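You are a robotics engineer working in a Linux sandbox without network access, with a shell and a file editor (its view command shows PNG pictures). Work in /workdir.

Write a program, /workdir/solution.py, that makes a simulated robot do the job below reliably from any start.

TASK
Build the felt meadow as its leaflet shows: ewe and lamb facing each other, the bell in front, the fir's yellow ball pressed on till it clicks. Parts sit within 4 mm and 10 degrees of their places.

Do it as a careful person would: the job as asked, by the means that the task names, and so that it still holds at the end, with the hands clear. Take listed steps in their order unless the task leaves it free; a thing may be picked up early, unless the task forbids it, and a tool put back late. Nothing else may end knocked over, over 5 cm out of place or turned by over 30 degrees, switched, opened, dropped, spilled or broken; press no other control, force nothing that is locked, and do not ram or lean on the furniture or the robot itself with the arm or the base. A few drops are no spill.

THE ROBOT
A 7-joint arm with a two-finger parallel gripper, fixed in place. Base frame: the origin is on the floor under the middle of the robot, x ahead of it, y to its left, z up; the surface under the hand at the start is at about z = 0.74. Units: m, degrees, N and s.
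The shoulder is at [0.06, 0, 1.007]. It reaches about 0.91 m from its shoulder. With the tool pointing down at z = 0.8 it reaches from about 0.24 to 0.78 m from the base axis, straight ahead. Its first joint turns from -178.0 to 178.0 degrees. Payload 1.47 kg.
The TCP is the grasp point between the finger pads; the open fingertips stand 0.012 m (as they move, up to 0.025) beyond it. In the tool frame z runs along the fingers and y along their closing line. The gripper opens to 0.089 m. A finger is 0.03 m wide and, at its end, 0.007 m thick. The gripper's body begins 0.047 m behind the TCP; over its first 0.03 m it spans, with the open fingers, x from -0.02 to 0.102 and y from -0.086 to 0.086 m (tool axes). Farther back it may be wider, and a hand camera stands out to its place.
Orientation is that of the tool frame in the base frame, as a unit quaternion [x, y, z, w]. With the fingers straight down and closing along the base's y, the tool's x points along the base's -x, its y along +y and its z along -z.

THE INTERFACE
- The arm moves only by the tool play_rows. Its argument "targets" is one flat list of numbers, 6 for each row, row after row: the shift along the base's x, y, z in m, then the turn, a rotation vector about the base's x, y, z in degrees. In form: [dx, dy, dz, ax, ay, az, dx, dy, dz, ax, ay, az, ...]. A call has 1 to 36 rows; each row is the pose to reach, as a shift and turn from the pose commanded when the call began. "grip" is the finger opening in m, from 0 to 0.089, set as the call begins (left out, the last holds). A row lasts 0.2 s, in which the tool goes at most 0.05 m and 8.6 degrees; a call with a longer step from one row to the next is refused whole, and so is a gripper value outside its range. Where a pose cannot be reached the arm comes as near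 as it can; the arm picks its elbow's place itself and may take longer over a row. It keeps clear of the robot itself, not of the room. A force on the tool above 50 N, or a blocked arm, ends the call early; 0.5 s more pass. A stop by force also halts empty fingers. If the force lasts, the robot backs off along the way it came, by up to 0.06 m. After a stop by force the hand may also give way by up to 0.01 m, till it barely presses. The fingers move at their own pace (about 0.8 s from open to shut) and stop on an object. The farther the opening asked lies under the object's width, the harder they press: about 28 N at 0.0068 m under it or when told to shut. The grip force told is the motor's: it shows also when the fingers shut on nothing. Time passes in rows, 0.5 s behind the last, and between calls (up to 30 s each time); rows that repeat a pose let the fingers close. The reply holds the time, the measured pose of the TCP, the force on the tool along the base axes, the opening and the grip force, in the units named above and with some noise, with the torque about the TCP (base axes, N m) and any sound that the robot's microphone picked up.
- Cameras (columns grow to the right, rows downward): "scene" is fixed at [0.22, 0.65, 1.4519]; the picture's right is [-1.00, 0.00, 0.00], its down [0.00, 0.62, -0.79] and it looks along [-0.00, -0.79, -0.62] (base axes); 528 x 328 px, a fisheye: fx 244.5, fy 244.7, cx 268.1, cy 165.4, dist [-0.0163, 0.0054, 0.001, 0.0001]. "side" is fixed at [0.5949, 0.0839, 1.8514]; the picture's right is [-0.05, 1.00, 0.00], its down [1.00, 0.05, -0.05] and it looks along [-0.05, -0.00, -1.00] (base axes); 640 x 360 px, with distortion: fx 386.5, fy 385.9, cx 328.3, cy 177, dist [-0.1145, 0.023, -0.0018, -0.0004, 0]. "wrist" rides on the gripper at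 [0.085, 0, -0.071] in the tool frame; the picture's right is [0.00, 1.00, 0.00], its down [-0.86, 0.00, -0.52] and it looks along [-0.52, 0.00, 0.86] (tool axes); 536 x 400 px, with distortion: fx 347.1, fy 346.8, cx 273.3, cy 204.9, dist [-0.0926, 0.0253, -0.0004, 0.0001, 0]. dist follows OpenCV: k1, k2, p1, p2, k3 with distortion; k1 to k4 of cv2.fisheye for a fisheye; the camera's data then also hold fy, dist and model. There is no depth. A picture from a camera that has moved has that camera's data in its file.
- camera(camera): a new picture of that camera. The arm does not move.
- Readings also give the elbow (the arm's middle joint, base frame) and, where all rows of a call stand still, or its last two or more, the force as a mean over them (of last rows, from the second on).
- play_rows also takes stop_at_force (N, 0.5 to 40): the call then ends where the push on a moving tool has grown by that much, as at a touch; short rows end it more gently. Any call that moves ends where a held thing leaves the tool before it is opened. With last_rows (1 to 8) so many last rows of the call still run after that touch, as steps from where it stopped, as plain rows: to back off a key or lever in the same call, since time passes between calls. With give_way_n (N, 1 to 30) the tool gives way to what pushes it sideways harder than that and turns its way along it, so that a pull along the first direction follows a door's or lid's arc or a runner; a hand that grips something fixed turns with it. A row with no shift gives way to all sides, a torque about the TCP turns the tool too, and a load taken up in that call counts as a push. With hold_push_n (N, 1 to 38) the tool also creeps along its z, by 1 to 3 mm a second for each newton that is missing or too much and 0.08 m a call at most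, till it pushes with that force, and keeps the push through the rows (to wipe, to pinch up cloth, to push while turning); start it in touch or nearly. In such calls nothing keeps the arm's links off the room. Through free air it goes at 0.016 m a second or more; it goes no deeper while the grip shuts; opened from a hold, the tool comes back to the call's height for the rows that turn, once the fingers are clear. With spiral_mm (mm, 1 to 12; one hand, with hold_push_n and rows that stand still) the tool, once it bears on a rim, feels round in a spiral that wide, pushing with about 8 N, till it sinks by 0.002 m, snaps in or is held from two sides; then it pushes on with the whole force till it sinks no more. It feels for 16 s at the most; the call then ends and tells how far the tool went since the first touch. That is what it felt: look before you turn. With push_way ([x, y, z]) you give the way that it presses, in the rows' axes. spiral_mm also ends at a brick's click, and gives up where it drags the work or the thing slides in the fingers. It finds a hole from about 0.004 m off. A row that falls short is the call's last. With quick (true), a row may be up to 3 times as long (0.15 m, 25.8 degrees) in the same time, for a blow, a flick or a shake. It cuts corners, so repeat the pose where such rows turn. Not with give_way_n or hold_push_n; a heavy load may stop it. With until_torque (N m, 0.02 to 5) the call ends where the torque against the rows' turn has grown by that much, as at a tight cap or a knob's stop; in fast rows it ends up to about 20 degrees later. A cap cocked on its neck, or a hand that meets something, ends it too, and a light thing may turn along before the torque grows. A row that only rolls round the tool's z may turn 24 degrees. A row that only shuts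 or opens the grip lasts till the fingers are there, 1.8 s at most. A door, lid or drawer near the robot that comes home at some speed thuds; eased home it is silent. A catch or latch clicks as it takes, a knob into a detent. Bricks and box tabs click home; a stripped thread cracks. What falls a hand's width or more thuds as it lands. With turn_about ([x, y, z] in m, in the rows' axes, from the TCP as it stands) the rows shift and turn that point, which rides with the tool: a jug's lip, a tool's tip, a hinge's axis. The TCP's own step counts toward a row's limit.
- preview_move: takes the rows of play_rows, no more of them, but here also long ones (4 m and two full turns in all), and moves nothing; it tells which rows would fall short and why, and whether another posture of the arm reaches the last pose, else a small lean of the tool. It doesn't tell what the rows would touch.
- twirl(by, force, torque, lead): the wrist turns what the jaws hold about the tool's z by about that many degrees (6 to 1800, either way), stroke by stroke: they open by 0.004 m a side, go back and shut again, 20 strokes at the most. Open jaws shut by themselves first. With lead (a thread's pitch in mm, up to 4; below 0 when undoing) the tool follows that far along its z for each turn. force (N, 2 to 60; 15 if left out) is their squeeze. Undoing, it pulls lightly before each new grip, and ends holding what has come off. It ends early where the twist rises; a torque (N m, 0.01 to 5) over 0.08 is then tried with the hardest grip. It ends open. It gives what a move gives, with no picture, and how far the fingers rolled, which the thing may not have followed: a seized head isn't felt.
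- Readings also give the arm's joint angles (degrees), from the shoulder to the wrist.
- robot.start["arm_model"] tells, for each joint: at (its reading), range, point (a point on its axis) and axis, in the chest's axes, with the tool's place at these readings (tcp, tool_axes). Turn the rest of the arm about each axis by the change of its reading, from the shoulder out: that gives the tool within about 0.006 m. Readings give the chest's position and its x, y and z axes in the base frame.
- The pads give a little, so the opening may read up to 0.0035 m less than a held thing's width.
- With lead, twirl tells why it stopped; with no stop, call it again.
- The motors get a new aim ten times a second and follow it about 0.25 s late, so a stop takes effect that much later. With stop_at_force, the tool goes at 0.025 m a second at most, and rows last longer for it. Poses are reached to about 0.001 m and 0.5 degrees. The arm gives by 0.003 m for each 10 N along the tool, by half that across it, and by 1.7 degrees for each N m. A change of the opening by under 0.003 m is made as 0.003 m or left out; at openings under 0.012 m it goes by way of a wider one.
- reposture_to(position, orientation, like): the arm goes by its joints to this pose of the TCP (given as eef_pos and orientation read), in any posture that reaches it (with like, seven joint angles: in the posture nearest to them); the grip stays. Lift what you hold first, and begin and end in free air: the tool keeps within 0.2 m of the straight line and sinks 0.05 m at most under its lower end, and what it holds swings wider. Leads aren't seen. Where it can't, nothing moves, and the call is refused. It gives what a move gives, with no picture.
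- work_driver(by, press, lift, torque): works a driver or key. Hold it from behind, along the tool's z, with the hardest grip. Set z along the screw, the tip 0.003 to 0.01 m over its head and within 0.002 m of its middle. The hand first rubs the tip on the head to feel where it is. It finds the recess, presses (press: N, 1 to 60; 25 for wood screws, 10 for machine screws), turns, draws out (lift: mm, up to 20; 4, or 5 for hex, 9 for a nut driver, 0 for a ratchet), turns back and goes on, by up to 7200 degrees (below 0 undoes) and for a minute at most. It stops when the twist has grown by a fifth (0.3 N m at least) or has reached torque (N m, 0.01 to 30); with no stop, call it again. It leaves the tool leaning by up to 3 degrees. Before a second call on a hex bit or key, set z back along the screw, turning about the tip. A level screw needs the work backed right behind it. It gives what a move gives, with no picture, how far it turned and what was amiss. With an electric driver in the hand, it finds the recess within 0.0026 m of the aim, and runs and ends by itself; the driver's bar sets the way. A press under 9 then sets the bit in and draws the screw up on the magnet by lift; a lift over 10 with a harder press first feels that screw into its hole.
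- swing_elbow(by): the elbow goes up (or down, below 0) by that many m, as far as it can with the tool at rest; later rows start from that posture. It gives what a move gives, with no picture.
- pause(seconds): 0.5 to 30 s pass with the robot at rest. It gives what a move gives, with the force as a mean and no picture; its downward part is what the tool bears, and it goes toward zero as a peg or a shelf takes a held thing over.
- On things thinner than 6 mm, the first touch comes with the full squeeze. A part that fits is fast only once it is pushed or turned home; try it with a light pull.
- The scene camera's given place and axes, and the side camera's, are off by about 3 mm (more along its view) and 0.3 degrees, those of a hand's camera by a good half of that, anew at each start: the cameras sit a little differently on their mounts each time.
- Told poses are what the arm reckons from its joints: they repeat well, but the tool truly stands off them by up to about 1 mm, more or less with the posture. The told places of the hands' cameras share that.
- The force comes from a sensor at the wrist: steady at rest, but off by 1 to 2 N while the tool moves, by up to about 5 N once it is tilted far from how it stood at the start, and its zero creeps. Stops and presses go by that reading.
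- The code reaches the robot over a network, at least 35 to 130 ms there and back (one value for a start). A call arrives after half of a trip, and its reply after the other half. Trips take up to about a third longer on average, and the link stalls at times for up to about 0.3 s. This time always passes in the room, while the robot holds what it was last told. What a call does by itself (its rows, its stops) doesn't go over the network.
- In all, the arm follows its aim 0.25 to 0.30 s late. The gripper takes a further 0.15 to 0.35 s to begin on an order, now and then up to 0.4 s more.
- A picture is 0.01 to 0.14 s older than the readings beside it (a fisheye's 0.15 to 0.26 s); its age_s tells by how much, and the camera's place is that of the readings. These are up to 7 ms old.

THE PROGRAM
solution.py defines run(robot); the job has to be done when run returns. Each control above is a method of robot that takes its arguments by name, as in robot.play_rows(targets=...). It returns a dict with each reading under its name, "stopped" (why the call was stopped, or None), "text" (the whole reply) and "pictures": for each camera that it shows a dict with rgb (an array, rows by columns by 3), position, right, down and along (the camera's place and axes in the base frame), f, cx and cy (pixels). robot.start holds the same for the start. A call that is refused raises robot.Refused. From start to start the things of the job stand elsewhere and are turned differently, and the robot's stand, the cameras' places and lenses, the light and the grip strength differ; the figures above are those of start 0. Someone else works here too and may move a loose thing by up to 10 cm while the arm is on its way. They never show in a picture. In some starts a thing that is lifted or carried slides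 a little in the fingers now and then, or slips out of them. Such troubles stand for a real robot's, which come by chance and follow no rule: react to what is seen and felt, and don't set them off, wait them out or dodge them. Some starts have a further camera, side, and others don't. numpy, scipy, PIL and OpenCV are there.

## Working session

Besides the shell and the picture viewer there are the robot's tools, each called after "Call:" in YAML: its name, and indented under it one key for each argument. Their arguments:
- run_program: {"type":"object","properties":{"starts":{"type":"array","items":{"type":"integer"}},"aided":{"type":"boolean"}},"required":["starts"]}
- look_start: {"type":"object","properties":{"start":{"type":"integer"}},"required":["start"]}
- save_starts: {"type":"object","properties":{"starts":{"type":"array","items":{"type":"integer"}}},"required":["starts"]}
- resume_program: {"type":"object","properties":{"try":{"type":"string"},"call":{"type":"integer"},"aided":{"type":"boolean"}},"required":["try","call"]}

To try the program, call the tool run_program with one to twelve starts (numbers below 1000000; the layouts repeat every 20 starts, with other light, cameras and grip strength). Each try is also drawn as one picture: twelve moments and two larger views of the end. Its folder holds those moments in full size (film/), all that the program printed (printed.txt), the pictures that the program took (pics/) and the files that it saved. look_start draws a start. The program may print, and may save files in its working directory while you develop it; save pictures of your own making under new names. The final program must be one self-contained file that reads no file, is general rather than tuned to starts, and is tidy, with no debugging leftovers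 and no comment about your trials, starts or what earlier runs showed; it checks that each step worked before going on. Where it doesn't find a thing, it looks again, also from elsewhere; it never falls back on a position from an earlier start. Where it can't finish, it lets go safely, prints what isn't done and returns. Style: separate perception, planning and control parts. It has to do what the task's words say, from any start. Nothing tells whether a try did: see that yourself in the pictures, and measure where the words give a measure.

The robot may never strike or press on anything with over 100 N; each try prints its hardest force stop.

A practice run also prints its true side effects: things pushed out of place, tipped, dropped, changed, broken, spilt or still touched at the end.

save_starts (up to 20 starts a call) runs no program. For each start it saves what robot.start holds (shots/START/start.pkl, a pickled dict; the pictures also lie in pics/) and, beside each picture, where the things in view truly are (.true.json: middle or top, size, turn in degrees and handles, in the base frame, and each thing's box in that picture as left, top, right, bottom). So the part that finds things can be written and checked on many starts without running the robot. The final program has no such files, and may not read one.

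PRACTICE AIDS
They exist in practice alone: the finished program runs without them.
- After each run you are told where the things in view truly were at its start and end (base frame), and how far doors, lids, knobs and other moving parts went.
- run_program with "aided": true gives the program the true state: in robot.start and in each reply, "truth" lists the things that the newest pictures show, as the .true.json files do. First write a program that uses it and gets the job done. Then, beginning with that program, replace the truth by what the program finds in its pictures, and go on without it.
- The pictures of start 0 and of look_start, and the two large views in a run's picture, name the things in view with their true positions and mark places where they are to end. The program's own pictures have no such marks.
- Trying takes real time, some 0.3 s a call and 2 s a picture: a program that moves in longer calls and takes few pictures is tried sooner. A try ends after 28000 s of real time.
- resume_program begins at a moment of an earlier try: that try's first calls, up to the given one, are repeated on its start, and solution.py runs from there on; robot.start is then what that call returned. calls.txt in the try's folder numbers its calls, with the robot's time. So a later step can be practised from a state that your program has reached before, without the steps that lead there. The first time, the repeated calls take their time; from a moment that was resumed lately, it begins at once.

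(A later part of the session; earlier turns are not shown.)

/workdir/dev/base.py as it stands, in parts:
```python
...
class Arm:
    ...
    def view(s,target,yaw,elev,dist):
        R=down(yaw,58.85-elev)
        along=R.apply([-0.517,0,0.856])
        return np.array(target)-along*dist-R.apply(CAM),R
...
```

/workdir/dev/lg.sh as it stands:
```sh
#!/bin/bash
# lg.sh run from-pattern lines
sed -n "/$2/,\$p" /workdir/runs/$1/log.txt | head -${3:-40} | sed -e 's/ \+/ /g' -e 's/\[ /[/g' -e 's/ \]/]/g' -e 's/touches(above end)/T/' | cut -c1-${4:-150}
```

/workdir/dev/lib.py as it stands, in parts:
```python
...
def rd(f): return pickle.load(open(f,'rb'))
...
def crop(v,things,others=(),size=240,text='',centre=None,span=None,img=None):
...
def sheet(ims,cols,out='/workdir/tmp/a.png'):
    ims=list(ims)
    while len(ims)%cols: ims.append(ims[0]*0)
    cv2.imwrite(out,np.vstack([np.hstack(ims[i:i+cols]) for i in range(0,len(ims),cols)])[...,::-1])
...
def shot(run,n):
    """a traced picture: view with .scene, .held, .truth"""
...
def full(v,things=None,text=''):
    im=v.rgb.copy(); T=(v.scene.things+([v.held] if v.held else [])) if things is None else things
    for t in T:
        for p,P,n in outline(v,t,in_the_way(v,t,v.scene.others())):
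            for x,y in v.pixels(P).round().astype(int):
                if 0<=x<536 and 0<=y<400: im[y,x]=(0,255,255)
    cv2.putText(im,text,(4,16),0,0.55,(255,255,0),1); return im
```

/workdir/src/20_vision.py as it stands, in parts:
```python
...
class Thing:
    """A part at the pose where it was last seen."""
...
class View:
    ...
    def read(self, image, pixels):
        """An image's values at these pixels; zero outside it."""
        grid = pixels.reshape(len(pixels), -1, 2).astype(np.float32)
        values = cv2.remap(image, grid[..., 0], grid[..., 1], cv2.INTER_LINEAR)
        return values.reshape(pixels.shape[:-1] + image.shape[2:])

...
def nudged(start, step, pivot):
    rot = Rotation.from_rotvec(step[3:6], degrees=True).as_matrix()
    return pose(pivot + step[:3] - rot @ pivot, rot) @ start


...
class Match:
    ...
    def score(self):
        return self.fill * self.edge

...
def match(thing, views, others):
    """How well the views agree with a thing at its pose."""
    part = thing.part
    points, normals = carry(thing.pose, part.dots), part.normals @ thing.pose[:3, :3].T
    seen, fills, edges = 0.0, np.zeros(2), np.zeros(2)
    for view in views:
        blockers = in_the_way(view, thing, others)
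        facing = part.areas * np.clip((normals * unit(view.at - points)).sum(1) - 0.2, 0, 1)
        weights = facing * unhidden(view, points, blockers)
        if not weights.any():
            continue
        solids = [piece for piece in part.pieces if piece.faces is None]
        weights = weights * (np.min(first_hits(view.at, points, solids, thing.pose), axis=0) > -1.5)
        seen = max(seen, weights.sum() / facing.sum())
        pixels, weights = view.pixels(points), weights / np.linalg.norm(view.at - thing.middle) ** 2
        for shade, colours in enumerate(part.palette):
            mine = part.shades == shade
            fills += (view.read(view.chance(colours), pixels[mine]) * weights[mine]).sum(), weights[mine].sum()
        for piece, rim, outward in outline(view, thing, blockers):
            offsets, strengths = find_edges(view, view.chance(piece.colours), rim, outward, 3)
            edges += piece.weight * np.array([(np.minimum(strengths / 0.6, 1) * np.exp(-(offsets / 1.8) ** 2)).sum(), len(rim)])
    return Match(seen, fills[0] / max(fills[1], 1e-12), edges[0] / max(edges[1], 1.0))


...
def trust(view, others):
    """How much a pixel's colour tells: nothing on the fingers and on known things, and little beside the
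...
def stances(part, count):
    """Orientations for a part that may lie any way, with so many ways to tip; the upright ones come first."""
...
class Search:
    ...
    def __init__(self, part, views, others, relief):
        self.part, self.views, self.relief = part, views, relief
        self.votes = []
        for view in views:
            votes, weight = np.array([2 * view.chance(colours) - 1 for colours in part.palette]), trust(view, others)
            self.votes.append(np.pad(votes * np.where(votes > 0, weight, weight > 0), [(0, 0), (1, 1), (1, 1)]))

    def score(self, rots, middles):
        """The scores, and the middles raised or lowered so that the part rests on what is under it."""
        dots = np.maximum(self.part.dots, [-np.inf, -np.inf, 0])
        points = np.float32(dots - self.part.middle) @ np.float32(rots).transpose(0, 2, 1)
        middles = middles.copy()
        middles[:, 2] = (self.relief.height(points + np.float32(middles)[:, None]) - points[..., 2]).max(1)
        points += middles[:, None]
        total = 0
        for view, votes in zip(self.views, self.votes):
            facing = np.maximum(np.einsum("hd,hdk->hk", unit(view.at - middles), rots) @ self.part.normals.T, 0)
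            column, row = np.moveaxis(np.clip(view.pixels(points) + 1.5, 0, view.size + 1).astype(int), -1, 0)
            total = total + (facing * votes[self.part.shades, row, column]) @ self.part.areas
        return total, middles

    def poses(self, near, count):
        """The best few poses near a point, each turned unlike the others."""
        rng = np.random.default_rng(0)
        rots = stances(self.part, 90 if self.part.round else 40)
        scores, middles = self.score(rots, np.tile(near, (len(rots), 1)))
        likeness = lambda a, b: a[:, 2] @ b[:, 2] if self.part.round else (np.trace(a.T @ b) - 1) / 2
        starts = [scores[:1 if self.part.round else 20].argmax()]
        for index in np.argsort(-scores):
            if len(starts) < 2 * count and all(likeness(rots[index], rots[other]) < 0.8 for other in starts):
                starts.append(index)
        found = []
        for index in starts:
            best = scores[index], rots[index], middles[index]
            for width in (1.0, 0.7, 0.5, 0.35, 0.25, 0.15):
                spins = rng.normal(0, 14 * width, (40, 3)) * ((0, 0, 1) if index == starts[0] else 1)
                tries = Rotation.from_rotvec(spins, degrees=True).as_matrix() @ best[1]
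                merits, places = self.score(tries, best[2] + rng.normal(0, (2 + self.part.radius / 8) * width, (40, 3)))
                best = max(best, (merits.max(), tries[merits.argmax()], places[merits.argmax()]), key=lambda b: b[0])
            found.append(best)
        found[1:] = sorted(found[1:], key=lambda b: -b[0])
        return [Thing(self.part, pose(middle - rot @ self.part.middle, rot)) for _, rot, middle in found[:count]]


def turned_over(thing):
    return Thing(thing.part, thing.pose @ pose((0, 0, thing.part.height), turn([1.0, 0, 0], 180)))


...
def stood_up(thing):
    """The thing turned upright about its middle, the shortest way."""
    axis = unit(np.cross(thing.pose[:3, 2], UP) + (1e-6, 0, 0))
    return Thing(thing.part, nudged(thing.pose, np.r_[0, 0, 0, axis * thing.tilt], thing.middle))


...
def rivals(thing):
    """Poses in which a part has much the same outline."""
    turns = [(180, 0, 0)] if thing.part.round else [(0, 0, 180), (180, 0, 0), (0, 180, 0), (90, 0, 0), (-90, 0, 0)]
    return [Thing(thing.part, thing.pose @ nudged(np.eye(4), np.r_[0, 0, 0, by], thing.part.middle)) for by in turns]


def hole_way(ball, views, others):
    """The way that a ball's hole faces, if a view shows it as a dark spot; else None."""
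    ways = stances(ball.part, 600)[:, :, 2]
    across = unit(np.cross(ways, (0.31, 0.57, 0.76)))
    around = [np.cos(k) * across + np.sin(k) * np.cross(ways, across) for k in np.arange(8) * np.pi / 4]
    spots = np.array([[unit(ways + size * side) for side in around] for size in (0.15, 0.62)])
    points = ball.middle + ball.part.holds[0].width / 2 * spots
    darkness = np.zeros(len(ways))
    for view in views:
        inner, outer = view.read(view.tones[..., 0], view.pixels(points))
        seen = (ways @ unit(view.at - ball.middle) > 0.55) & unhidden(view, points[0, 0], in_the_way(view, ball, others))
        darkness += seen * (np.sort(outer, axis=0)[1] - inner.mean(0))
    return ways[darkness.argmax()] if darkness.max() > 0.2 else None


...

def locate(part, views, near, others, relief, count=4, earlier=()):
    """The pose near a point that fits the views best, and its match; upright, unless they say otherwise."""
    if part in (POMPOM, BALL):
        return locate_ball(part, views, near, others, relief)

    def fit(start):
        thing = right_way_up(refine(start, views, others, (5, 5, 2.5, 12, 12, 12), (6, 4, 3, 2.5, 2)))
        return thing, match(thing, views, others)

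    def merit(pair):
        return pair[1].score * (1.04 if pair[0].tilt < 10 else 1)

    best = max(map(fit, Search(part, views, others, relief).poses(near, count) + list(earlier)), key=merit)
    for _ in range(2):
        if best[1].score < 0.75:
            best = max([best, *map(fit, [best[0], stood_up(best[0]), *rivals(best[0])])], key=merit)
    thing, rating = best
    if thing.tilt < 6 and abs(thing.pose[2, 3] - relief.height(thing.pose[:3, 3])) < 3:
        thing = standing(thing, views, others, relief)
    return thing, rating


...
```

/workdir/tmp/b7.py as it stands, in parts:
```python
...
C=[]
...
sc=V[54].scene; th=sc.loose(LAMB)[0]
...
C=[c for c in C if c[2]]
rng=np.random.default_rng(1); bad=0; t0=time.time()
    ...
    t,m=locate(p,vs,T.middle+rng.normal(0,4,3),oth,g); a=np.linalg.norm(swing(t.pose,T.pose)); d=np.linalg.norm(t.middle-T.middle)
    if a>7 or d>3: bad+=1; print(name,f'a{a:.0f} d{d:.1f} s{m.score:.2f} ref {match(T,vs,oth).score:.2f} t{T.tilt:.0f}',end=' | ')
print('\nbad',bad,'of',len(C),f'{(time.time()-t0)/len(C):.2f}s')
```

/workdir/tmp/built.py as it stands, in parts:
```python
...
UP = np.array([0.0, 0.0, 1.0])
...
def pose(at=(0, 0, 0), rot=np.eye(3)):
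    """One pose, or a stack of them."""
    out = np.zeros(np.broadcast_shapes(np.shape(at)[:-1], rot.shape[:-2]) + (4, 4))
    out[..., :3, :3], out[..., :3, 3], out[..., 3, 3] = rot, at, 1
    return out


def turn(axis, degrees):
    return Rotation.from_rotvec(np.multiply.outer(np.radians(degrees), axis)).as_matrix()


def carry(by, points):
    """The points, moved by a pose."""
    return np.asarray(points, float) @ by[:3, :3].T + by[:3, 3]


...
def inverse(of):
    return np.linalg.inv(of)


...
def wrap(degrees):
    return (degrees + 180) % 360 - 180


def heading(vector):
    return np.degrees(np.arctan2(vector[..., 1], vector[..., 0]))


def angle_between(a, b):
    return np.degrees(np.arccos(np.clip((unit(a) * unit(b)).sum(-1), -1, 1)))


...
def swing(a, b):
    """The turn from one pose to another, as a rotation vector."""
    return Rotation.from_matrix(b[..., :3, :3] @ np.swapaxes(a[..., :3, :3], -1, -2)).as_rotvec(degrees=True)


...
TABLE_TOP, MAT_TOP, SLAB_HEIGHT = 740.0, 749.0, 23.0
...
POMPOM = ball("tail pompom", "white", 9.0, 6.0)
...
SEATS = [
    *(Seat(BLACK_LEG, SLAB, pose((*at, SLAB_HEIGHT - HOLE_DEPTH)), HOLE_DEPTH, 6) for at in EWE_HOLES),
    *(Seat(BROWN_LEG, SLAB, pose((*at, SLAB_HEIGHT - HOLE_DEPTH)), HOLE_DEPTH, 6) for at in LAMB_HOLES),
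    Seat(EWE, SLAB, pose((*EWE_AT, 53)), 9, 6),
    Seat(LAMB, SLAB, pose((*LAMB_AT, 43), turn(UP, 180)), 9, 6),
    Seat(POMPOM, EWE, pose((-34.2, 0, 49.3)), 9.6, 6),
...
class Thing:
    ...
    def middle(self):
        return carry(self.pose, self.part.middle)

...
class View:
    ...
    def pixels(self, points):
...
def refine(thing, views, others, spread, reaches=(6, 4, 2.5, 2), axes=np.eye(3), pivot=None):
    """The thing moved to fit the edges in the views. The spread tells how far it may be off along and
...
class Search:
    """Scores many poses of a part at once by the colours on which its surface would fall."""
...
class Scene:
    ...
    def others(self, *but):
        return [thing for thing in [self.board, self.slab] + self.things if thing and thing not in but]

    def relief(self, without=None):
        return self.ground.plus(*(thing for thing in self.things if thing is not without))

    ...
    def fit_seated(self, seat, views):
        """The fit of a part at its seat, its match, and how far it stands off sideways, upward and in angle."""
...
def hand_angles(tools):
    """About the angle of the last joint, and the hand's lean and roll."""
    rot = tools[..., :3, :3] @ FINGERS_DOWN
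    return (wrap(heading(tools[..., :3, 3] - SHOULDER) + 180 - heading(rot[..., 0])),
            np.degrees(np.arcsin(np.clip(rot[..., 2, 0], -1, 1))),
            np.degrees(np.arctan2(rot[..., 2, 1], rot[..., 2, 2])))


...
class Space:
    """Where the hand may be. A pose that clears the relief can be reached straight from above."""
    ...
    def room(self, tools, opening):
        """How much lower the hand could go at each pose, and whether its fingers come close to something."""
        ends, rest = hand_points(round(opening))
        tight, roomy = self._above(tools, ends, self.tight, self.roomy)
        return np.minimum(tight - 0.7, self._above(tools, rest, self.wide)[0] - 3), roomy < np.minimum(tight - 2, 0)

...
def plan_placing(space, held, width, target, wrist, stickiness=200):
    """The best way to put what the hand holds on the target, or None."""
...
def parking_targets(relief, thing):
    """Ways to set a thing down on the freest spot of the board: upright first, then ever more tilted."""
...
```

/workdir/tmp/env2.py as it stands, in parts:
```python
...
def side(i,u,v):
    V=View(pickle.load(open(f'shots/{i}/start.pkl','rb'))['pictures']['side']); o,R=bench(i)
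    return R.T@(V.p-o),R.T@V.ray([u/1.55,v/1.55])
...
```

```bash
cd /workdir && cp src/20_vision.py tmp/vis_a.py && cat > tmp/edit1.py <<'E'
import sys
s=open('/workdir/tmp/vis_a.py').read()
o=sys.argv[1]
if 'b' in o: s=s.replace("votes * np.where(votes > 0, weight, weight > 0)","votes * np.where(votes > 0, np.sqrt(weight), weight > 0)")
if 'B' in o: s=s.replace("votes * np.where(votes > 0, weight, weight > 0)","votes * (weight > 0)")
if 'a' in o: s=s.replace("for width in (1.0, 0.7, 0.5, 0.35, 0.25, 0.15):","for width in (1.0, 1.0, 0.7, 0.7, 0.5, 0.5, 0.35, 0.35, 0.25, 0.15):")
if 'e' in o: s=s.replace('''    for _ in range(2):
        if best[1].score < 0.75:
            best = max([best, *map(fit, [best[0], stood_up(best[0]), *rivals(best[0])])], key=merit)
''','''    for others_like in (rivals, neighbours, neighbours):
        if best[1].score < 0.75:
            best = max([best, *map(fit, others_like(best[0]))], key=merit)
''').replace('''def hole_way(''','''def neighbours(thing):
    """Poses a little way off on every side."""
    steps = np.vstack([sign * np.diag([4, 4, 0, 13, 13, 0])[[0, 1, 3, 4]] for sign in (-1, 1)])
    return [Thing(thing.part, nudged(thing.pose, step, thing.middle)) for step in steps]


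def hole_way(''')
if 'r' in o: s=s.replace("(5, 5, 2.5, 12, 12, 12), (6, 4, 3, 2.5, 2)))\n        return thing,","(5, 5, 2.5, 12, 12, 12), (12, 9, 6, 4, 3, 2)))\n        return thing,")
open('/workdir/src/20_vision.py','w').write(s)
E
export OMP_NUM_THREADS=1; for o in B r Ba Ber; do python tmp/edit1.py $o; echo "== $o"; python tmp/b7.py; done
```

```text
== B
16/38 a6 d5.9 s0.60 ref 0.50 t15 | 16/45 a1 d3.2 s0.60 ref 0.64 t15 | 16/53 a176 d1.1 s0.39 ref 0.73 t15 | 16/54 a3 d5.9 s0.58 ref 0.69 t15 | 16/55 a7 d0.9 s0.50 ref 0.79 t15 | 16/63 a3 d3.1 s0.72 ref 0.72 t15 | 16/71 a97 d1.8 s0.37 ref 0.74 t15 | 16/79 a92 d5.7 s0.38 ref 0.69 t15 | 16/80 a4 d5.8 s0.60 ref 0.57 t15 | 16/sur a17 d5.0 s0.00 ref 0.00 t15 | 0/lambS a8 d1.6 s0.76 ref 0.76 t13 | 3/eheadS a6 d3.9 s0.84 ref 0.67 t51 | 6/lambS a36 d7.7 s0.50 ref 0.67 t0 | 6/lhead0 a8 d1.6 s0.79 ref 0.83 t14 | 12/lamb0 a23 d0.7 s0.53 ref 0.84 t19 | 12/lamb1 a178 d9.2 s0.47 ref 0.79 t19 | 12/lambS a10 d3.3 s0.66 ref 0.70 t19 | 19/lambS a2 d5.1 s0.86 ref 0.83 t0 | 
bad 18 of 65 0.53s
== r
16/38 a4 d5.3 s0.58 ref 0.50 t15 | 16/44 a10 d0.8 s0.39 ref 0.73 t15 | 16/45 a3 d5.0 s0.58 ref 0.64 t15 | 16/53 a176 d1.7 s0.42 ref 0.73 t15 | 16/54 a3 d7.3 s0.53 ref 0.69 t15 | 16/63 a3 d3.4 s0.73 ref 0.72 t15 | 16/71 a165 d17.1 s0.32 ref 0.74 t15 | 16/79 a93 d5.6 s0.38 ref 0.69 t15 | 16/80 a3 d4.1 s0.63 ref 0.57 t15 | 16/88 a2 d3.1 s0.52 ref 0.45 t15 | 16/89 a2 d5.9 s0.60 ref 0.70 t15 | 16/sur a17 d5.0 s0.00 ref 0.00 t15 | 2/lambS a1 d3.3 s0.71 ref 0.70 t0 | 2/eheadS a17 d1.9 s0.78 ref 0.77 t64 | 3/eheadS a6 d3.2 s0.84 ref 0.68 t51 | 6/lhead0 a125 d6.6 s0.31 ref 0.83 t14 | 12/lambS a44 d8.2 s0.71 ref 0.69 t20 | 19/lambS a95 d13.6 s0.45 ref 0.83 t0 | 
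bad 18 of 65 0.64s
== Ba
16/44 a94 d7.5 s0.36 ref 0.73 t15 | 16/53 a14 d3.4 s0.45 ref 0.73 t15 | 16/54 a2 d6.1 s0.57 ref 0.69 t15 | 16/63 a90 d4.9 s0.37 ref 0.72 t15 | 16/79 a91 d5.7 s0.38 ref 0.69 t15 | 16/80 a10 d0.9 s0.39 ref 0.57 t15 | 16/sur a17 d5.0 s0.00 ref 0.00 t15 | 0/lambS a101 d14.7 s0.76 ref 0.75 t13 | 2/eheadS a16 d1.7 s0.78 ref 0.78 t64 | 3/eheadS a5 d3.8 s0.83 ref 0.68 t51 | 4/ehead1 a118 d3.8 s0.64 ref 0.85 t48 | 6/lambS a40 d9.2 s0.49 ref 0.67 t0 | 6/lheadS a1 d3.3 s0.76 ref 0.66 t15 | 12/lamb0 a20 d0.9 s0.51 ref 0.84 t19 | 12/lamb1 a178 d11.7 s0.45 ref 0.78 t19 | 19/lambS a2 d5.6 s0.85 ref 0.84 t0 | 
bad 16 of 65 0.60s
== Ber
16/38 a5 d5.3 s0.59 ref 0.50 t15 | 16/41 a93 d7.2 s0.35 ref 0.73 t15 | 16/45 a2 d4.1 s0.59 ref 0.64 t15 | 16/54 a2 d5.4 s0.59 ref 0.69 t15 | 16/63 a3 d3.7 s0.72 ref 0.72 t15 | 16/71 a158 d9.7 s0.40 ref 0.74 t15 | 16/79 a93 d5.6 s0.38 ref 0.69 t15 | 16/80 a4 d5.2 s0.61 ref 0.57 t15 | 16/sur a17 d5.0 s0.00 ref 0.00 t15 | 0/lambS a77 d1.1 s0.79 ref 0.76 t13 | 3/eheadS a6 d3.5 s0.84 ref 0.67 t51 | 6/lambS a59 d11.9 s0.47 ref 0.67 t0 | 12/lambS a15 d1.9 s0.71 ref 0.69 t20 | 19/lambS a3 d4.8 s0.85 ref 0.84 t0 | 19/lheadS a142 d5.8 s0.44 ref 0.68 t18 | 
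bad 15 of 65 0.67s
```

```bash
cd /workdir && sed -i 's/if a>7 or d>3:/if a>8 or d>8:/' tmp/b7.py && cat >> tmp/edit1.py <<'E'
if 'd' in o: s=s.replace("90 if self.part.round else 40","120")
if '2' in o: s=s.replace('''        scores, middles = self.score(rots, np.tile(near, (len(rots), 1)))
''','''        scores, middles = self.score(rots, np.tile(near, (len(rots), 1)))
        near = self.climb(rots[scores.argmax()], middles[scores.argmax()], rng)[2]
        scores, middles = self.score(rots, np.tile(near, (len(rots), 1)))
''').replace('''    def poses(self, near, count):''','''    def climb(self, rot, middle, rng):
        best = -np.inf, rot, middle
        for width in (1.0, 0.7, 0.5, 0.35, 0.25, 0.15):
            tries = Rotation.from_rotvec(rng.normal(0, 14 * width, (60, 3)), degrees=True).as_matrix() @ best[1]
            merits, places = self.score(tries, best[2] + rng.normal(0, (2 + self.part.radius / 8) * width, (60, 3)))
            best = max(best, (merits.max(), tries[merits.argmax()], places[merits.argmax()]), key=lambda b: b[0])
        return best

    def poses(self, near, count):''')
if 'c' in o: s=s.replace("relief, count=4, earlier","relief, count=8, earlier")
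open('/workdir/src/20_vision.py','w').write(s)
E
export OMP_NUM_THREADS=1; for o in d2 d2b d2ber d2berc; do python tmp/edit1.py $o; echo "== $o"; python tmp/b7.py; done
```

```text
== d2
16/41 a15 d2.1 s0.35 ref 0.73 t15 | 16/53 a12 d1.3 s0.46 ref 0.73 t15 | 16/55 a14 d1.7 s0.42 ref 0.79 t15 | 16/63 a169 d1.7 s0.35 ref 0.72 t15 | 16/71 a91 d5.9 s0.36 ref 0.74 t15 | 16/79 a91 d5.7 s0.38 ref 0.69 t15 | 16/80 a22 d3.7 s0.38 ref 0.57 t15 | 16/sur a17 d12.5 s0.00 ref 0.00 t15 | 0/lambS a75 d1.3 s0.78 ref 0.76 t13 | 4/ehead1 a119 d4.2 s0.64 ref 0.85 t48 | 12/lambS a13 d4.7 s0.70 ref 0.70 t20 | 16/lamb1 a89 d2.8 s0.52 ref 0.73 t16 | 16/lambS a160 d11.4 s0.37 ref 0.69 t16 | 19/lheadS a48 d3.1 s0.38 ref 0.68 t17 | 
bad 14 of 65 0.80s
== d2b
16/41 a15 d2.1 s0.35 ref 0.73 t15 | 16/53 a12 d1.2 s0.45 ref 0.73 t15 | 16/55 a13 d1.3 s0.42 ref 0.79 t15 | 16/79 a92 d5.7 s0.38 ref 0.69 t15 | 16/80 a90 d12.1 s0.38 ref 0.57 t15 | 16/sur a17 d12.5 s0.00 ref 0.00 t15 | 0/lambS a9 d1.5 s0.76 ref 0.76 t13 | 16/lamb1 a66 d8.2 s0.41 ref 0.73 t16 | 16/lambS a173 d15.2 s0.38 ref 0.69 t16 | 
bad 9 of 65 0.82s
== d2ber
16/44 a179 d0.6 s0.35 ref 0.73 t15 | 16/79 a120 d6.6 s0.38 ref 0.69 t15 | 16/sur a17 d12.5 s0.00 ref 0.00 t15 | 12/lambS a12 d2.8 s0.70 ref 0.69 t20 | 16/lamb1 a89 d4.9 s0.52 ref 0.73 t16 | 16/lambS a73 d7.6 s0.49 ref 0.69 t16 | 
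bad 6 of 65 0.93s
== d2berc
16/44 a179 d0.6 s0.35 ref 0.73 t15 | 16/sur a17 d12.5 s0.00 ref 0.00 t15 | 12/lambS a49 d5.3 s0.70 ref 0.69 t20 | 16/lamb1 a89 d4.9 s0.52 ref 0.73 t16 | 
bad 4 of 65 1.25s
```

```bash
cd /workdir && cat >> tmp/edit1.py <<'E'
if 'x' in o:
    a=s.index("        for view in views:\n            votes, weight ="); b=s.index("    def score(self, rots")
    s=s[:a]+'''        for view in views:
            free, votes = trust(view, others) > 0, []
            for shade, colours in enumerate(part.palette):
                chance = view.chance(colours)
                girth = np.sqrt(part.areas[part.shades == shade].sum() / 16) * view.focal[0] / max(view.at[2] - MAT_TOP, 100)
                common = cv2.blur(chance, (int(3 * girth) | 1,) * 2)
                votes.append(free * (2 * chance - 1) * np.where(chance > 0.5, 1.1 - common, 1))
            self.votes.append(np.pad(votes, [(0, 0), (1, 1), (1, 1)]))

'''+s[b:]
if 'y' in o: s=s.replace("int(3 * girth)","int(6 * girth)")
open('/workdir/src/20_vision.py','w').write(s)
E
export OMP_NUM_THREADS=1; for o in x xy xyer d2xyer; do python tmp/edit1.py $o; echo "== $o"; python tmp/b7.py; done
```

```text
== x
16/44 a94 d6.2 s0.37 ref 0.73 t15 | 16/53 a14 d3.0 s0.44 ref 0.73 t15 | 16/55 a13 d1.7 s0.42 ref 0.79 t15 | 16/79 a91 d5.7 s0.38 ref 0.69 t15 | 16/sur a17 d5.0 s0.00 ref 0.00 t15 | 0/lambS a8 d1.7 s0.76 ref 0.76 t13 | 2/eheadS a18 d1.9 s0.78 ref 0.77 t64 | 3/ehead1 a157 d0.9 s0.63 ref 0.83 t51 | 4/ehead0 a49 d2.9 s0.56 ref 0.84 t48 | 4/ehead1 a119 d3.7 s0.64 ref 0.85 t48 | 4/eheadS a156 d1.3 s0.72 ref 0.69 t48 | 6/lambS a109 d13.5 s0.50 ref 0.67 t0 | 12/lamb0 a23 d0.7 s0.53 ref 0.84 t19 | 19/lambS a98 d20.6 s0.45 ref 0.83 t0 | 19/lheadS a140 d3.7 s0.42 ref 0.68 t18 | 
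bad 15 of 65 0.53s
== xy
16/53 a14 d3.0 s0.44 ref 0.73 t15 | 16/55 a14 d1.4 s0.42 ref 0.79 t15 | 16/79 a93 d5.5 s0.38 ref 0.69 t15 | 16/80 a64 d5.2 s0.39 ref 0.57 t15 | 16/sur a17 d5.0 s0.00 ref 0.00 t15 | 4/ehead0 a49 d2.9 s0.56 ref 0.84 t48 | 4/ehead1 a42 d2.2 s0.63 ref 0.85 t48 | 12/lamb0 a23 d0.7 s0.53 ref 0.84 t19 | 12/lamb1 a178 d12.0 s0.45 ref 0.79 t19 | 19/lheadS a142 d6.2 s0.42 ref 0.68 t18 | 
bad 10 of 65 0.46s
== xyer
16/71 a157 d10.5 s0.40 ref 0.74 t15 | 16/sur a17 d5.0 s0.00 ref 0.00 t15 | 0/lambS a77 d1.1 s0.79 ref 0.76 t13 | 2/eheadS a13 d1.4 s0.78 ref 0.78 t64 | 4/ehead0 a45 d4.1 s0.55 ref 0.84 t48 | 12/lambS a17 d2.0 s0.71 ref 0.69 t20 | 19/lheadS a142 d5.9 s0.43 ref 0.68 t17 | 
bad 7 of 65 0.58s
== d2xyer
16/44 a179 d0.8 s0.35 ref 0.73 t15 | 16/63 a98 d1.8 s0.37 ref 0.72 t15 | 16/sur a17 d12.5 s0.00 ref 0.00 t15 | 0/lambS a77 d1.1 s0.79 ref 0.76 t13 | 12/lambS a19 d2.2 s0.71 ref 0.70 t20 | 
bad 5 of 65 0.81s
```

```bash
cd /workdir && export OMP_NUM_THREADS=1 && python tmp/edit1.py d2xyer && cat > tmp/b8.py <<'E'
src=open('/workdir/tmp/b7.py').read(); exec(src[:src.index('K=dict')])
ims=[]
for name,p,vs,T,oth,g in C[:12]:
    S=Search(p,vs,oth,g); sc,mid=S.score(T.pose[None,:3,:3],T.middle[None]); P=S.poses(T.middle+(3,2,0),4)
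    print(name,'true %.0f dz %.1f'%(sc[0],mid[0,2]-T.middle[2]),[(round(float(S.score(t.pose[None,:3,:3],t.middle[None])[0][0])),round(np.linalg.norm(swing(t.pose,T.pose)))) for t in P])
    if name in('16/44','16/63','16/79'): ims+=[crop(vs[0],[t],size=250,span=170,centre=vs[0].pixels(T.middle[None])[0]) for t in P]+[crop(vs[0],[T],size=250,span=170,centre=vs[0].pixels(T.middle[None])[0],img=np.uint8(127+115*np.dstack([S.votes[0][k,1:-1,1:-1] for k in (1,0,2)])))]
sheet(ims,5); print(p.palette,[p.areas[p.shades==k].sum() for k in range(3)])
E
python tmp/b8.py
```

```text
16/38 true 2376 dz -1.3 [(2308, 16), (2437, 10), (2417, 7), (2353, 176)]
16/41 true 1940 dz -1.3 [(1719, 16), (2073, 94), (2045, 173), (2021, 86)]
16/44 true 1954 dz -1.3 [(2001, 164), (2147, 101), (2115, 95), (2086, 176)]
16/45 true 1908 dz -1.3 [(1717, 16), (2027, 169), (2020, 55), (2017, 67)]
16/53 true 1866 dz -1.3 [(1732, 15), (2028, 173), (2025, 169), (1987, 99)]
16/54 true 1789 dz -1.3 [(1706, 15), (1948, 78), (1927, 59), (1916, 93)]
16/55 true 1954 dz -1.3 [(1779, 15), (2064, 179), (1980, 101), (1953, 170)]
16/63 true 1788 dz -1.3 [(1550, 16), (2022, 174), (2013, 96), (1982, 103)]
16/71 true 1855 dz -1.3 [(1601, 15), (2079, 98), (2063, 96), (2059, 170)]
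16/79 true 1846 dz -1.3 [(1615, 17), (2092, 97), (2048, 93), (2021, 172)]
16/80 true 1928 dz -1.3 [(1832, 15), (2100, 55), (2078, 74), (2043, 53)]
16/88 true 2311 dz -1.3 [(2298, 15), (2441, 7), (2394, 14), (2390, 5)]
[('beige',), ('wood',), ('shade', 'dark')] [np.float32(10631.124), np.float32(1681.5353), np.float32(633.2013)]
```

View /workdir/tmp/a.png

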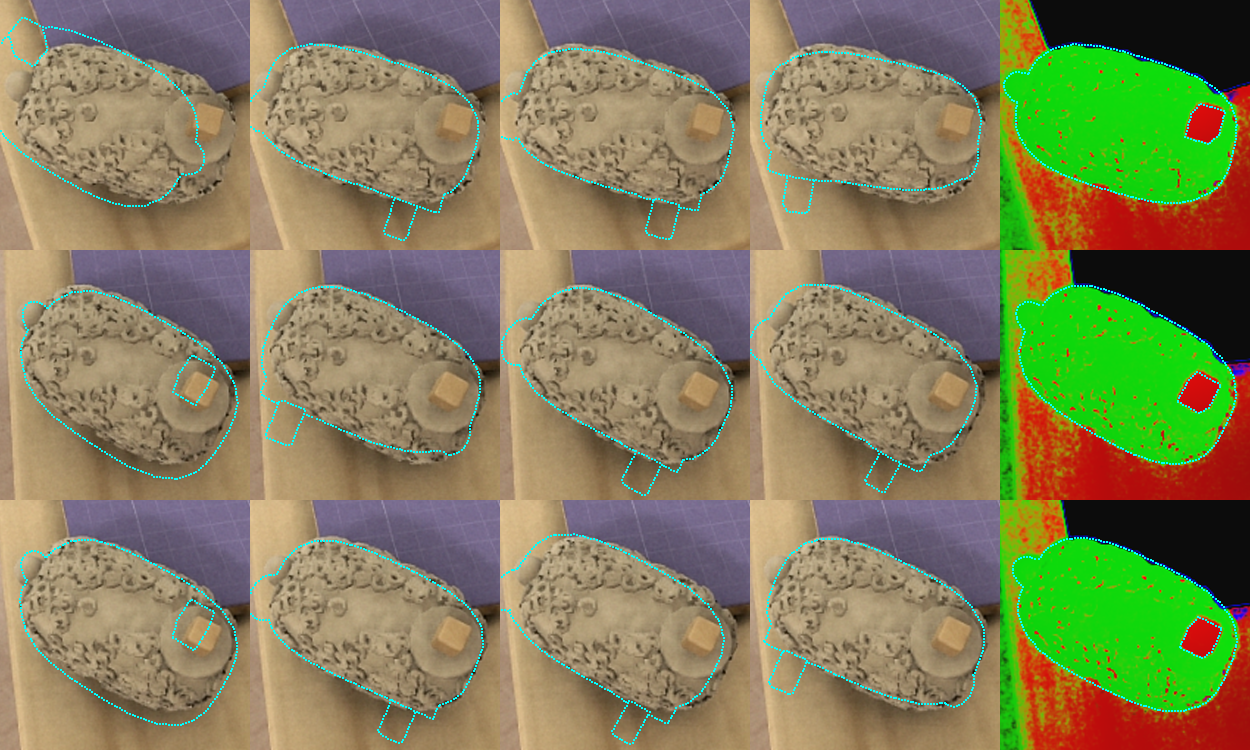

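```bash
cd /workdir && cat >> tmp/edit1.py <<'E'
if 'u' in o:
    a=s.index("    def poses(self, near, count):"); b=s.index("def turned_over(")
    s=s[:a]+'''    def climb(self, rot, middle, steepest):
        """The best pose near a given one that is tipped by no more than so much."""
        rng, best = np.random.default_rng(0), (-np.inf, rot, middle)
        for width in (1.0, 1.0, 0.7, 0.5, 0.35, 0.25, 0.15):
            rots = Rotation.from_rotvec(rng.normal(0, 14 * width, (50, 3)), degrees=True).as_matrix() @ best[1]
            rots[angle_between(rots[:, :, 2], UP) > steepest] = best[1]
            scores, middles = self.score(rots, best[2] + rng.normal(0, (2 + self.part.radius / 8) * width, (50, 3)))
            best = max(best, (scores.max(), rots[scores.argmax()], middles[scores.argmax()]), key=lambda b: b[0])
        return best

    def poses(self, near, count):
        """The best poses near a point: about upright, either way round, and a few that are turned otherwise."""
        part = self.part
        rots = stances(part, 90 if part.round else 40)
        scores, middles = self.score(rots, np.tile(near, (len(rots), 1)))
        likeness = lambda a, b: a[:, 2] @ b[:, 2] if part.round else (np.trace(a.T @ b) - 1) / 2
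        _, rot, middle = self.climb(rots[scores[:1 if part.round else 20].argmax()], near, 25)
        upright = [self.climb(turn(UP, yaw) @ rot, middle, 25) for yaw in ((0,) if part.round else (0, 180))]
        starts = []
        for index in np.argsort(-scores):
            if len(starts) < 2 * count and all(likeness(rots[index], rots[other]) < 0.8 for other in starts):
                starts.append(index)
        tipped = sorted((self.climb(rots[index], middles[index], 180) for index in starts), key=lambda b: -b[0])
        return [Thing(part, pose(middle - rot @ part.middle, rot)) for _, rot, middle in upright + tipped[:count]]


'''+s[b:]
open('/workdir/src/20_vision.py','w').write(s)
E
export OMP_NUM_THREADS=1; for o in u uer uxyer uber; do python tmp/edit1.py $o; echo "== $o"; python tmp/b7.py; done
```

```text
== u
16/41 a9 d1.2 s0.41 ref 0.73 t15 | 16/53 a14 d3.4 s0.45 ref 0.73 t15 | 16/sur a18 d5.5 s0.00 ref 0.00 t15 | 0/lambS a9 d2.3 s0.80 ref 0.76 t13 | 2/eheadS a15 d1.6 s0.78 ref 0.77 t64 | 6/lhead0 a126 d7.1 s0.32 ref 0.83 t15 | 19/lheadS a140 d4.8 s0.42 ref 0.69 t18 | 
bad 7 of 65 0.56s
== uer
16/41 a94 d7.5 s0.36 ref 0.73 t15 | 16/71 a99 d1.0 s0.37 ref 0.74 t15 | 16/88 a7 d8.8 s0.49 ref 0.45 t15 | 16/sur a18 d5.5 s0.00 ref 0.00 t15 | 0/lambS a9 d2.3 s0.80 ref 0.76 t13 | 
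bad 5 of 65 0.79s
== uxyer
16/88 a7 d8.7 s0.50 ref 0.45 t15 | 16/sur a18 d5.5 s0.00 ref 0.00 t15 | 0/lambS a10 d2.2 s0.81 ref 0.76 t13 | 4/ehead0 a45 d5.2 s0.56 ref 0.84 t48 | 6/lamb1 a82 d16.0 s0.46 ref 0.79 t0 | 13/lamb0 a91 d17.6 s0.44 ref 0.83 t0 | 19/lheadS a142 d6.3 s0.42 ref 0.68 t18 | 
bad 7 of 65 0.78s
== uber
16/79 a92 d5.4 s0.39 ref 0.69 t15 | 16/88 a7 d9.0 s0.48 ref 0.45 t15 | 16/sur a18 d5.5 s0.00 ref 0.00 t15 | 0/lambS a10 d2.4 s0.81 ref 0.76 t13 | 19/lheadS a142 d3.7 s0.44 ref 0.68 t18 | 
bad 5 of 65 0.70s
```

```bash
cd /workdir && export OMP_NUM_THREADS=1 && python tmp/edit1.py uer && python - <<'E'
s=open('/workdir/src/20_vision.py').read()
a=s.index("    best = max(map(fit, Search("); b=s.index("    if thing.tilt < 6 and abs")
s=s[:a]+'''    fits = [fit(start) for start in Search(part, views, others, relief).poses(near, count) + list(earlier)]
    for alike, steepest in ((neighbours, 35), (rivals, 180), (neighbours, 180))[:count - 1]:
        if max(map(merit, fits)) < 0.7:
            fits += map(fit, alike(max(fits, key=lambda pair: merit(pair) * (pair[0].tilt < steepest))[0]))
    thing, rating = max(fits, key=merit)
'''+s[b:]
open('/workdir/src/20_vision.py','w').write(s)
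E
python tmp/b7.py; python tmp/b5.py '020_start[146]*' | grep -v "tail"
```

```text
16/71 a99 d1.0 s0.37 ref 0.74 t15 | 16/88 a7 d8.8 s0.49 ref 0.45 t15 | 16/sur a18 d5.5 s0.00 ref 0.00 t15 | 0/lambS a9 d2.3 s0.80 ref 0.76 t13 | 12/lambS a18 d4.6 s0.72 ref 0.70 t20 | 
bad 5 of 65 0.61s
start16 38 1 lamb's bod [-0.3  2.3  3.9] tilt 19/15 yaw 2 m0.95/0.62 1.5s
start16 63 1 lamb's bod [-0.1 -0.9  1.8] tilt 16/15 yaw -1 m0.97/0.75 0.5s
start16 79 1 lamb's bod [-0.4 -1.1  1.6] tilt 16/15 yaw -1 m0.97/0.76 0.5s
start16 80 1 lamb's bod [0.1 0.2 3.3] tilt 18/15 yaw 0 m0.95/0.65 1.3s
start16 88 1 lamb's bod [0.5 3.4 6.4] tilt 21/15 yaw 2 m0.95/0.52 1.4s
start4 58 1 collar [ 0.2 -0.4  0.3] tilt 7/0 yaw 1 m0.90/0.88 0.3s
start4 79 1 large tier [-1.2  2.  -3.4] tilt 2/0 yaw 0 m0.96/0.91 0.2s
```

```bash
cd /workdir && dev/lg.sh 020_start4 "v81 held" 40 170 | grep -v "update\|base"; grep -l "ball" runs/0{0,1}*/log.txt runs/0{0,1}*/printed.txt 2>/dev/null | head
```

```text
[926s c618] v81 held d[-0.6 1.3 0.3] r[0.2 -2.8 0.] m0.98/0.90/0.75 TRUE[0. -2.2 -0.1] tilt1
[938s c622] insert True short1.5 T[] ang[38.7 -2.3 0.3] F[-0.4 -0.1 0.1]
[943s c626] v82 seated large tier [1.1 0.7 1.2] m0.88/0.98/0.59 
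[984s c638] TAKE small tier h0 at[-11.5 0. 20.] ang[45.2 -31.9 -3.3] w38.8 gf27.6
[991s c642] PARKED
[1007s c652] TAKE small tier h0 at[0. 0. 20.] ang[-24.8 0. -0.] w40.1 gf27.8
[1009s c654] v87 held d[0. 0.4 0.9] r[0.3 0.5 -0.] m0.97/0.95/0.91 
[1020s c658] insert True short0.0 T[5.1] ang[-21.1 1. -0.] F[-0.4 0.2 0.6]
[1026s c662] v88 seated small tier [0.8 1.9 1.1] m0.85/0.97/0.57 
[1040s c672] TAKE smallest tier h0 at[0. 0. 20.6] ang[34.1 -0. 0.] w29.9 gf28.0
[1043s c674] v91 held d[-1.5 0.7 0.8] r[0.2 0.5 0.] m0.97/0.90/0.92 
[1053s c679] insert True short0.0 T[5.0] ang[-6.5 0.8 0.2] F[-0.1 0.2 1.]
[1058s c683] v92 seated smallest tier [0.6 1.4 1.4] m0.83/0.96/0.54 
[1072s c693] TAKE yellow ball h0 at[0. 0. 19.1] ang[-26. 0. -0.] w19.7 gf1.8
[1075s c695] v95 held d[-0.7 0.3 0.9] r[-0. 0. 0.] m0.86/0.77/0.60 
[1084s c700] insert False short0.0 T[12.2] ang[-21.4 0.9 -0.1] F[-0.3 0. -0.3]
[1085s c702] v96 held d[-0.4 -0.1 -0.8] r[0. 0. 0.] m0.85/0.47/0.27 
[1091s c705] insert True short0.2 T[] ang[-21.4 1.5 0.1] F[-0.4 -0.1 2.2]
[1096s c709] v97 seated yellow ball [1.7 4.2 0.7] m1.00/0.99/0.89 
[1109s c719] HEARD : snap
[1110s c720] pressed True
[1113s c722] v98 seated yellow ball [0.3 0.6 0.] m1.00/0.98/0.95 
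The meadow is built.
[1113s c722] END cpu 71
runs/014_start49/log.txt
runs/014_start9/log.txt
runs/015_start13/log.txt
runs/015_start2/log.txt
runs/016_start0/log.txt
runs/016_start11/log.txt
runs/016_start12/log.txt
runs/016_start16/log.txt
runs/016_start19/log.txt
runs/016_start3/log.txt
```

```bash
cd /workdir && cat > tmp/b9.py <<'E'
exec(open('/workdir/dev/lib.py').read())
run='020_start29'; last=None
for f in sorted(glob.glob(f'/workdir/runs/{run}/v*.pkl')):
    r=rd(f); T=[t for t in r['truth'] if t['name'] in ('fir trunk',)]
    tr=[q for n,q in r['things'] if n=='trunk']
    s=(T and (T[0]['centre'],T[0]['tilt']), len(tr))
    if T and s!=last: print(f[-8:-4],r['state']['time'],s,r['where'][-3:],np.array(r['state']['eef_pos'])); last=s
# absent / present evidence for the pompom
for run,ns in (('020_start4',(36,37,41,49,50,55,61,67)),('020_start2',(39,46,47)),('020_start69',(39,50)),('020_start29',(39,48))):
    for n in ns:
        v=shot(run,n); sc=v.scene; seat=SEATS[10]
        if SEATS[8] not in sc.seated: continue
        ewe=sc.seated[SEATS[8]]; ewe.pose=refine(ewe,[v],sc.others(ewe),(2,2,1,1,1,2)).pose
        t,m,o=sc.fit_seated(seat,[v]); print(run[4:],n,'present' if seat in sc.seated else 'absent',f'{m.seen:.2f} {m.fill:.2f} {m.edge:.2f}',np.array(o).round(1),'view yaw rel',round(wrap(heading(-v.tool[:3,0])-heading(ewe.pose[:3,0]))))
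E
python tmp/b9.py
```

```text
v001 7.7 (([0.39, -0.31, 0.816], 0), 0) ['build', 'survey', 'find_board'] [0.47 0.15 1.21]
v012 46.7 (([0.39, -0.31, 0.816], 0), 1) ['step', 'approach', 'look'] [0.32 0.08 0.86]
v049 508.4 (([0.383, -0.317, 0.816], 10), 1) ['approach', 'look_at', 'look'] [ 0.33 -0.3   0.85]
v052 538.9 (([0.397, -0.317, 0.816], 10), 1) ['search', 'look_at', 'look'] [ 0.34 -0.3   0.94]
start4 37 absent 1.00 0.49 0.13 [0.9 1.2 0.3] view yaw rel -120
start4 41 absent 0.00 0.00 0.00 [0. 0. 0.] view yaw rel -120
start4 49 absent 1.00 0.82 0.11 [ 0.3 -0.5  0.1] view yaw rel -31
start4 50 present 1.00 0.98 0.55 [ 0.2 -0.2  0.1] view yaw rel -90
start4 55 present 1.00 1.00 0.33 [ 0.3 -0.6  0.1] view yaw rel -21
start4 61 present 1.00 0.99 0.58 [0.8 1.6 0.3] view yaw rel -60
start4 67 present 1.00 0.95 0.77 [0.2 0.  0.1] view yaw rel -118
start2 39 absent 1.00 0.81 0.32 [1.3 1.3 0.4] view yaw rel -60
start2 46 absent 1.00 0.77 0.28 [0.9 1.7 0.3] view yaw rel -75
start2 47 present 1.00 1.00 0.30 [0.6 0.3 0.2] view yaw rel -15
start69 39 absent 1.00 0.78 0.31 [0.4 0.  0.1] view yaw rel 58
start69 50 absent 1.00 0.77 0.15 [0.  0.1 0. ] view yaw rel 1
start29 39 absent 1.00 0.77 0.32 [ 0.3 -0.1  0.1] view yaw rel 60
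start29 48 absent 1.00 0.81 0.19 [0.1 0.3 0. ] view yaw rel 1
```

```bash
cd /workdir && cat > tmp/b9.py <<'E'
exec(open('/workdir/dev/lib.py').read())
run='020_start29'
for n in range(43,56):
    v=shot(run,n); r=v.r
    print(n,r['state']['time'],r['where'][-3:-1],v.tool[:3,3].round(),np.array(hand_angles(v.tool)).round(),[(t['name'][:6],t['centre'],t['tilt']) for t in r['truth'] if t['name'] in ('fir trunk','tail pompom')],[t.middle.round() for t in v.scene.things if t.part is POMPOM])
v=shot(run,48); sc=v.scene; held=inverse(v.tool)@v.held.pose
th=Thing(POMPOM,v.held.pose@pose(rot=turn([1.,0,0],180))); sp=Space(sc.relief())
for tg in parking_targets(sc.relief(),th):
    p=plan_placing(sp,held,18,tg,hand_angles(v.tool)[0])
    if p: T=p.goal@inverse(held); print(T[:3,3],hand_angles(T),p.opening,p.short,carry(inverse(T),[390,-310,880]), sp.room(T[None],p.opening)); break
sheet([full(shot(run,n),text=f'v{n}') for n in (49,50,52)],3)
E
python tmp/b9.py
```

```text
43 459.3 ['look_across', 'look_at'] [478. -60. 892.] [23.  1. -0.] [('tail p', [0.56, 0.101, 0.757], 0), ('fir tr', [0.39, -0.31, 0.816], 0)] [array([559., 100., 755.])]
44 463.0 ['approach', 'look_at'] [571. 110. 860.] [-28.  -3.  -0.] [('tail p', [0.56, 0.101, 0.757], 0), ('fir tr', [0.39, -0.31, 0.816], 0)] [array([559., 100., 755.])]
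45 465.0 ['step', 'approach'] [560.  99. 820.] [-24.   0.  -0.] [('tail p', [0.56, 0.101, 0.757], 0), ('fir tr', [0.39, -0.31, 0.816], 0)] [array([559., 100., 755.])]
46 479.3 ['approach', 'look_at'] [570.  90. 861.] [49. -3. -0.] [('tail p', [0.554, 0.124, 0.757], 168), ('fir tr', [0.39, -0.31, 0.816], 0)] [array([559.,  99., 755.])]
47 481.9 ['step', 'approach'] [550. 129. 824.] [ 95. -20.  -6.] [('tail p', [0.554, 0.124, 0.757], 168), ('fir tr', [0.39, -0.31, 0.816], 0)] [array([553., 122., 758.])]
48 494.9 ['put', 'sight'] [ 407. -204.  925.] [60. -0. -0.] [('tail p', [0.407, -0.204, 0.905], 171), ('fir tr', [0.39, -0.31, 0.816], 0)] []
49 508.4 ['approach', 'look_at'] [ 327. -301.  852.] [-60.  -3.   0.] [('tail p', [0.335, -0.295, 0.757], 127), ('fir tr', [0.383, -0.317, 0.816], 10)] [array([ 328., -300.,  776.])]
50 512.1 ['step', 'approach'] [ 342. -290.  827.] [-42. -14.  15.] [('tail p', [0.335, -0.295, 0.757], 127), ('fir tr', [0.383, -0.317, 0.816], 10)] [array([ 336., -295.,  758.])]
51 525.6 ['put', 'sight'] [ 402. -204.  926.] [30. -0. -0.] [('tail p', [0.401, -0.204, 0.906], 138), ('fir tr', [0.383, -0.317, 0.816], 10)] []
52 538.9 ['search', 'look_at'] [ 337. -299.  938.] [ 50. -19.  -0.] [('tail p', [0.339, -0.313, 0.757], 168), ('fir tr', [0.397, -0.317, 0.816], 10)] []
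53 543.0 ['search', 'look_at'] [ 341. -295.  937.] [-50. -19.   0.] [('tail p', [0.339, -0.313, 0.757], 168), ('fir tr', [0.397, -0.317, 0.816], 10)] []
54 545.4 ['approach', 'look_at'] [ 353. -310.  860.] [-64.  -3.   0.] [('tail p', [0.339, -0.313, 0.757], 168), ('fir tr', [0.397, -0.317, 0.816], 10)] [array([ 338., -314.,  755.])]
55 548.6 ['step', 'approach'] [ 335. -312.  819.] [-4.  0. -0.] [('tail p', [0.339, -0.313, 0.757], 168), ('fir tr', [0.397, -0.317, 0.816], 10)] [array([ 337., -314.,  755.])]
[ 326.74 -303.39  776.71] (np.float64(56.31938163510421), np.float64(0.21029292736161695), np.float64(-0.14630635813649986)) 34.0 0.0 [ -10.37  -63.08 -103.09] (array([2.98], dtype=float32), array([False]))
```

View /workdir/tmp/a.png

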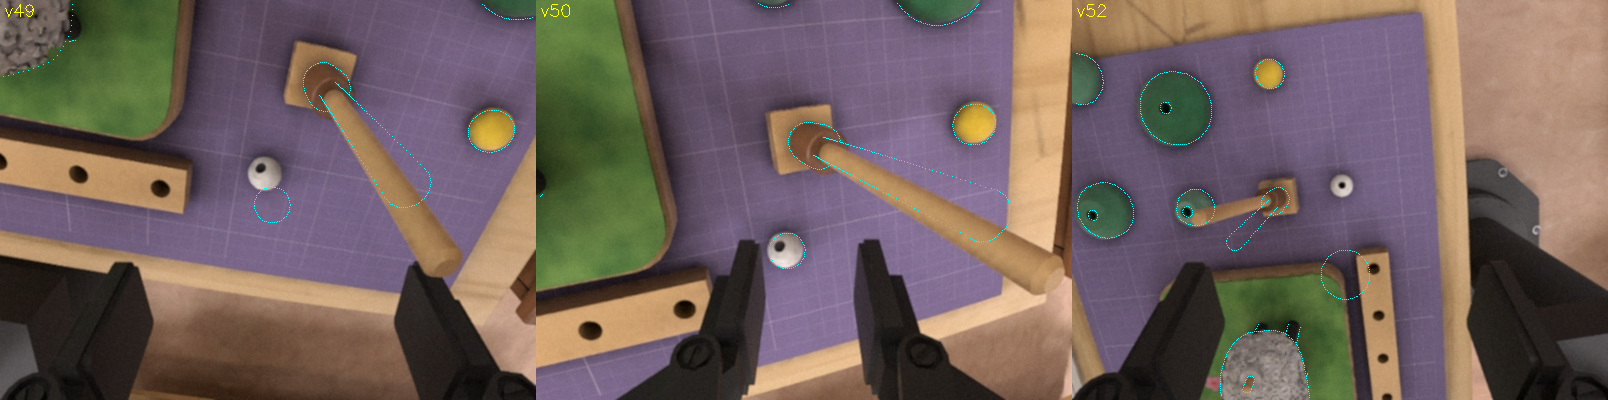

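```bash
cd /workdir && ls runs/020_start4/film runs/020_start29/film | head -40; python - <<'E'
import cv2,glob
for f in sorted(glob.glob('/workdir/runs/020_start29/film/*'))[:3]+['/workdir/runs/020_start29/film.png']: print(f,cv2.imread(f).shape)
E
```

```text
runs/020_start29/film:
00_0s.png
01_25s.png
02_64s.png
03_90s.png
04_116s.png
05_163s.png
06_203s.png
07_281s.png
08_349s.png
09_433s.png
10_598s.png
11_654s.png

runs/020_start4/film:
00_0s.png
01_46s.png
02_94s.png
03_132s.png
04_184s.png
05_258s.png
06_402s.png
07_554s.png
08_683s.png
09_800s.png
10_988s.png
11_1113s.png
/workdir/runs/020_start29/film/00_0s.png (400, 640, 3)
/workdir/runs/020_start29/film/01_25s.png (400, 640, 3)
/workdir/runs/020_start29/film/02_64s.png (400, 640, 3)
/workdir/runs/020_start29/film.png (1000, 1280, 3)
```

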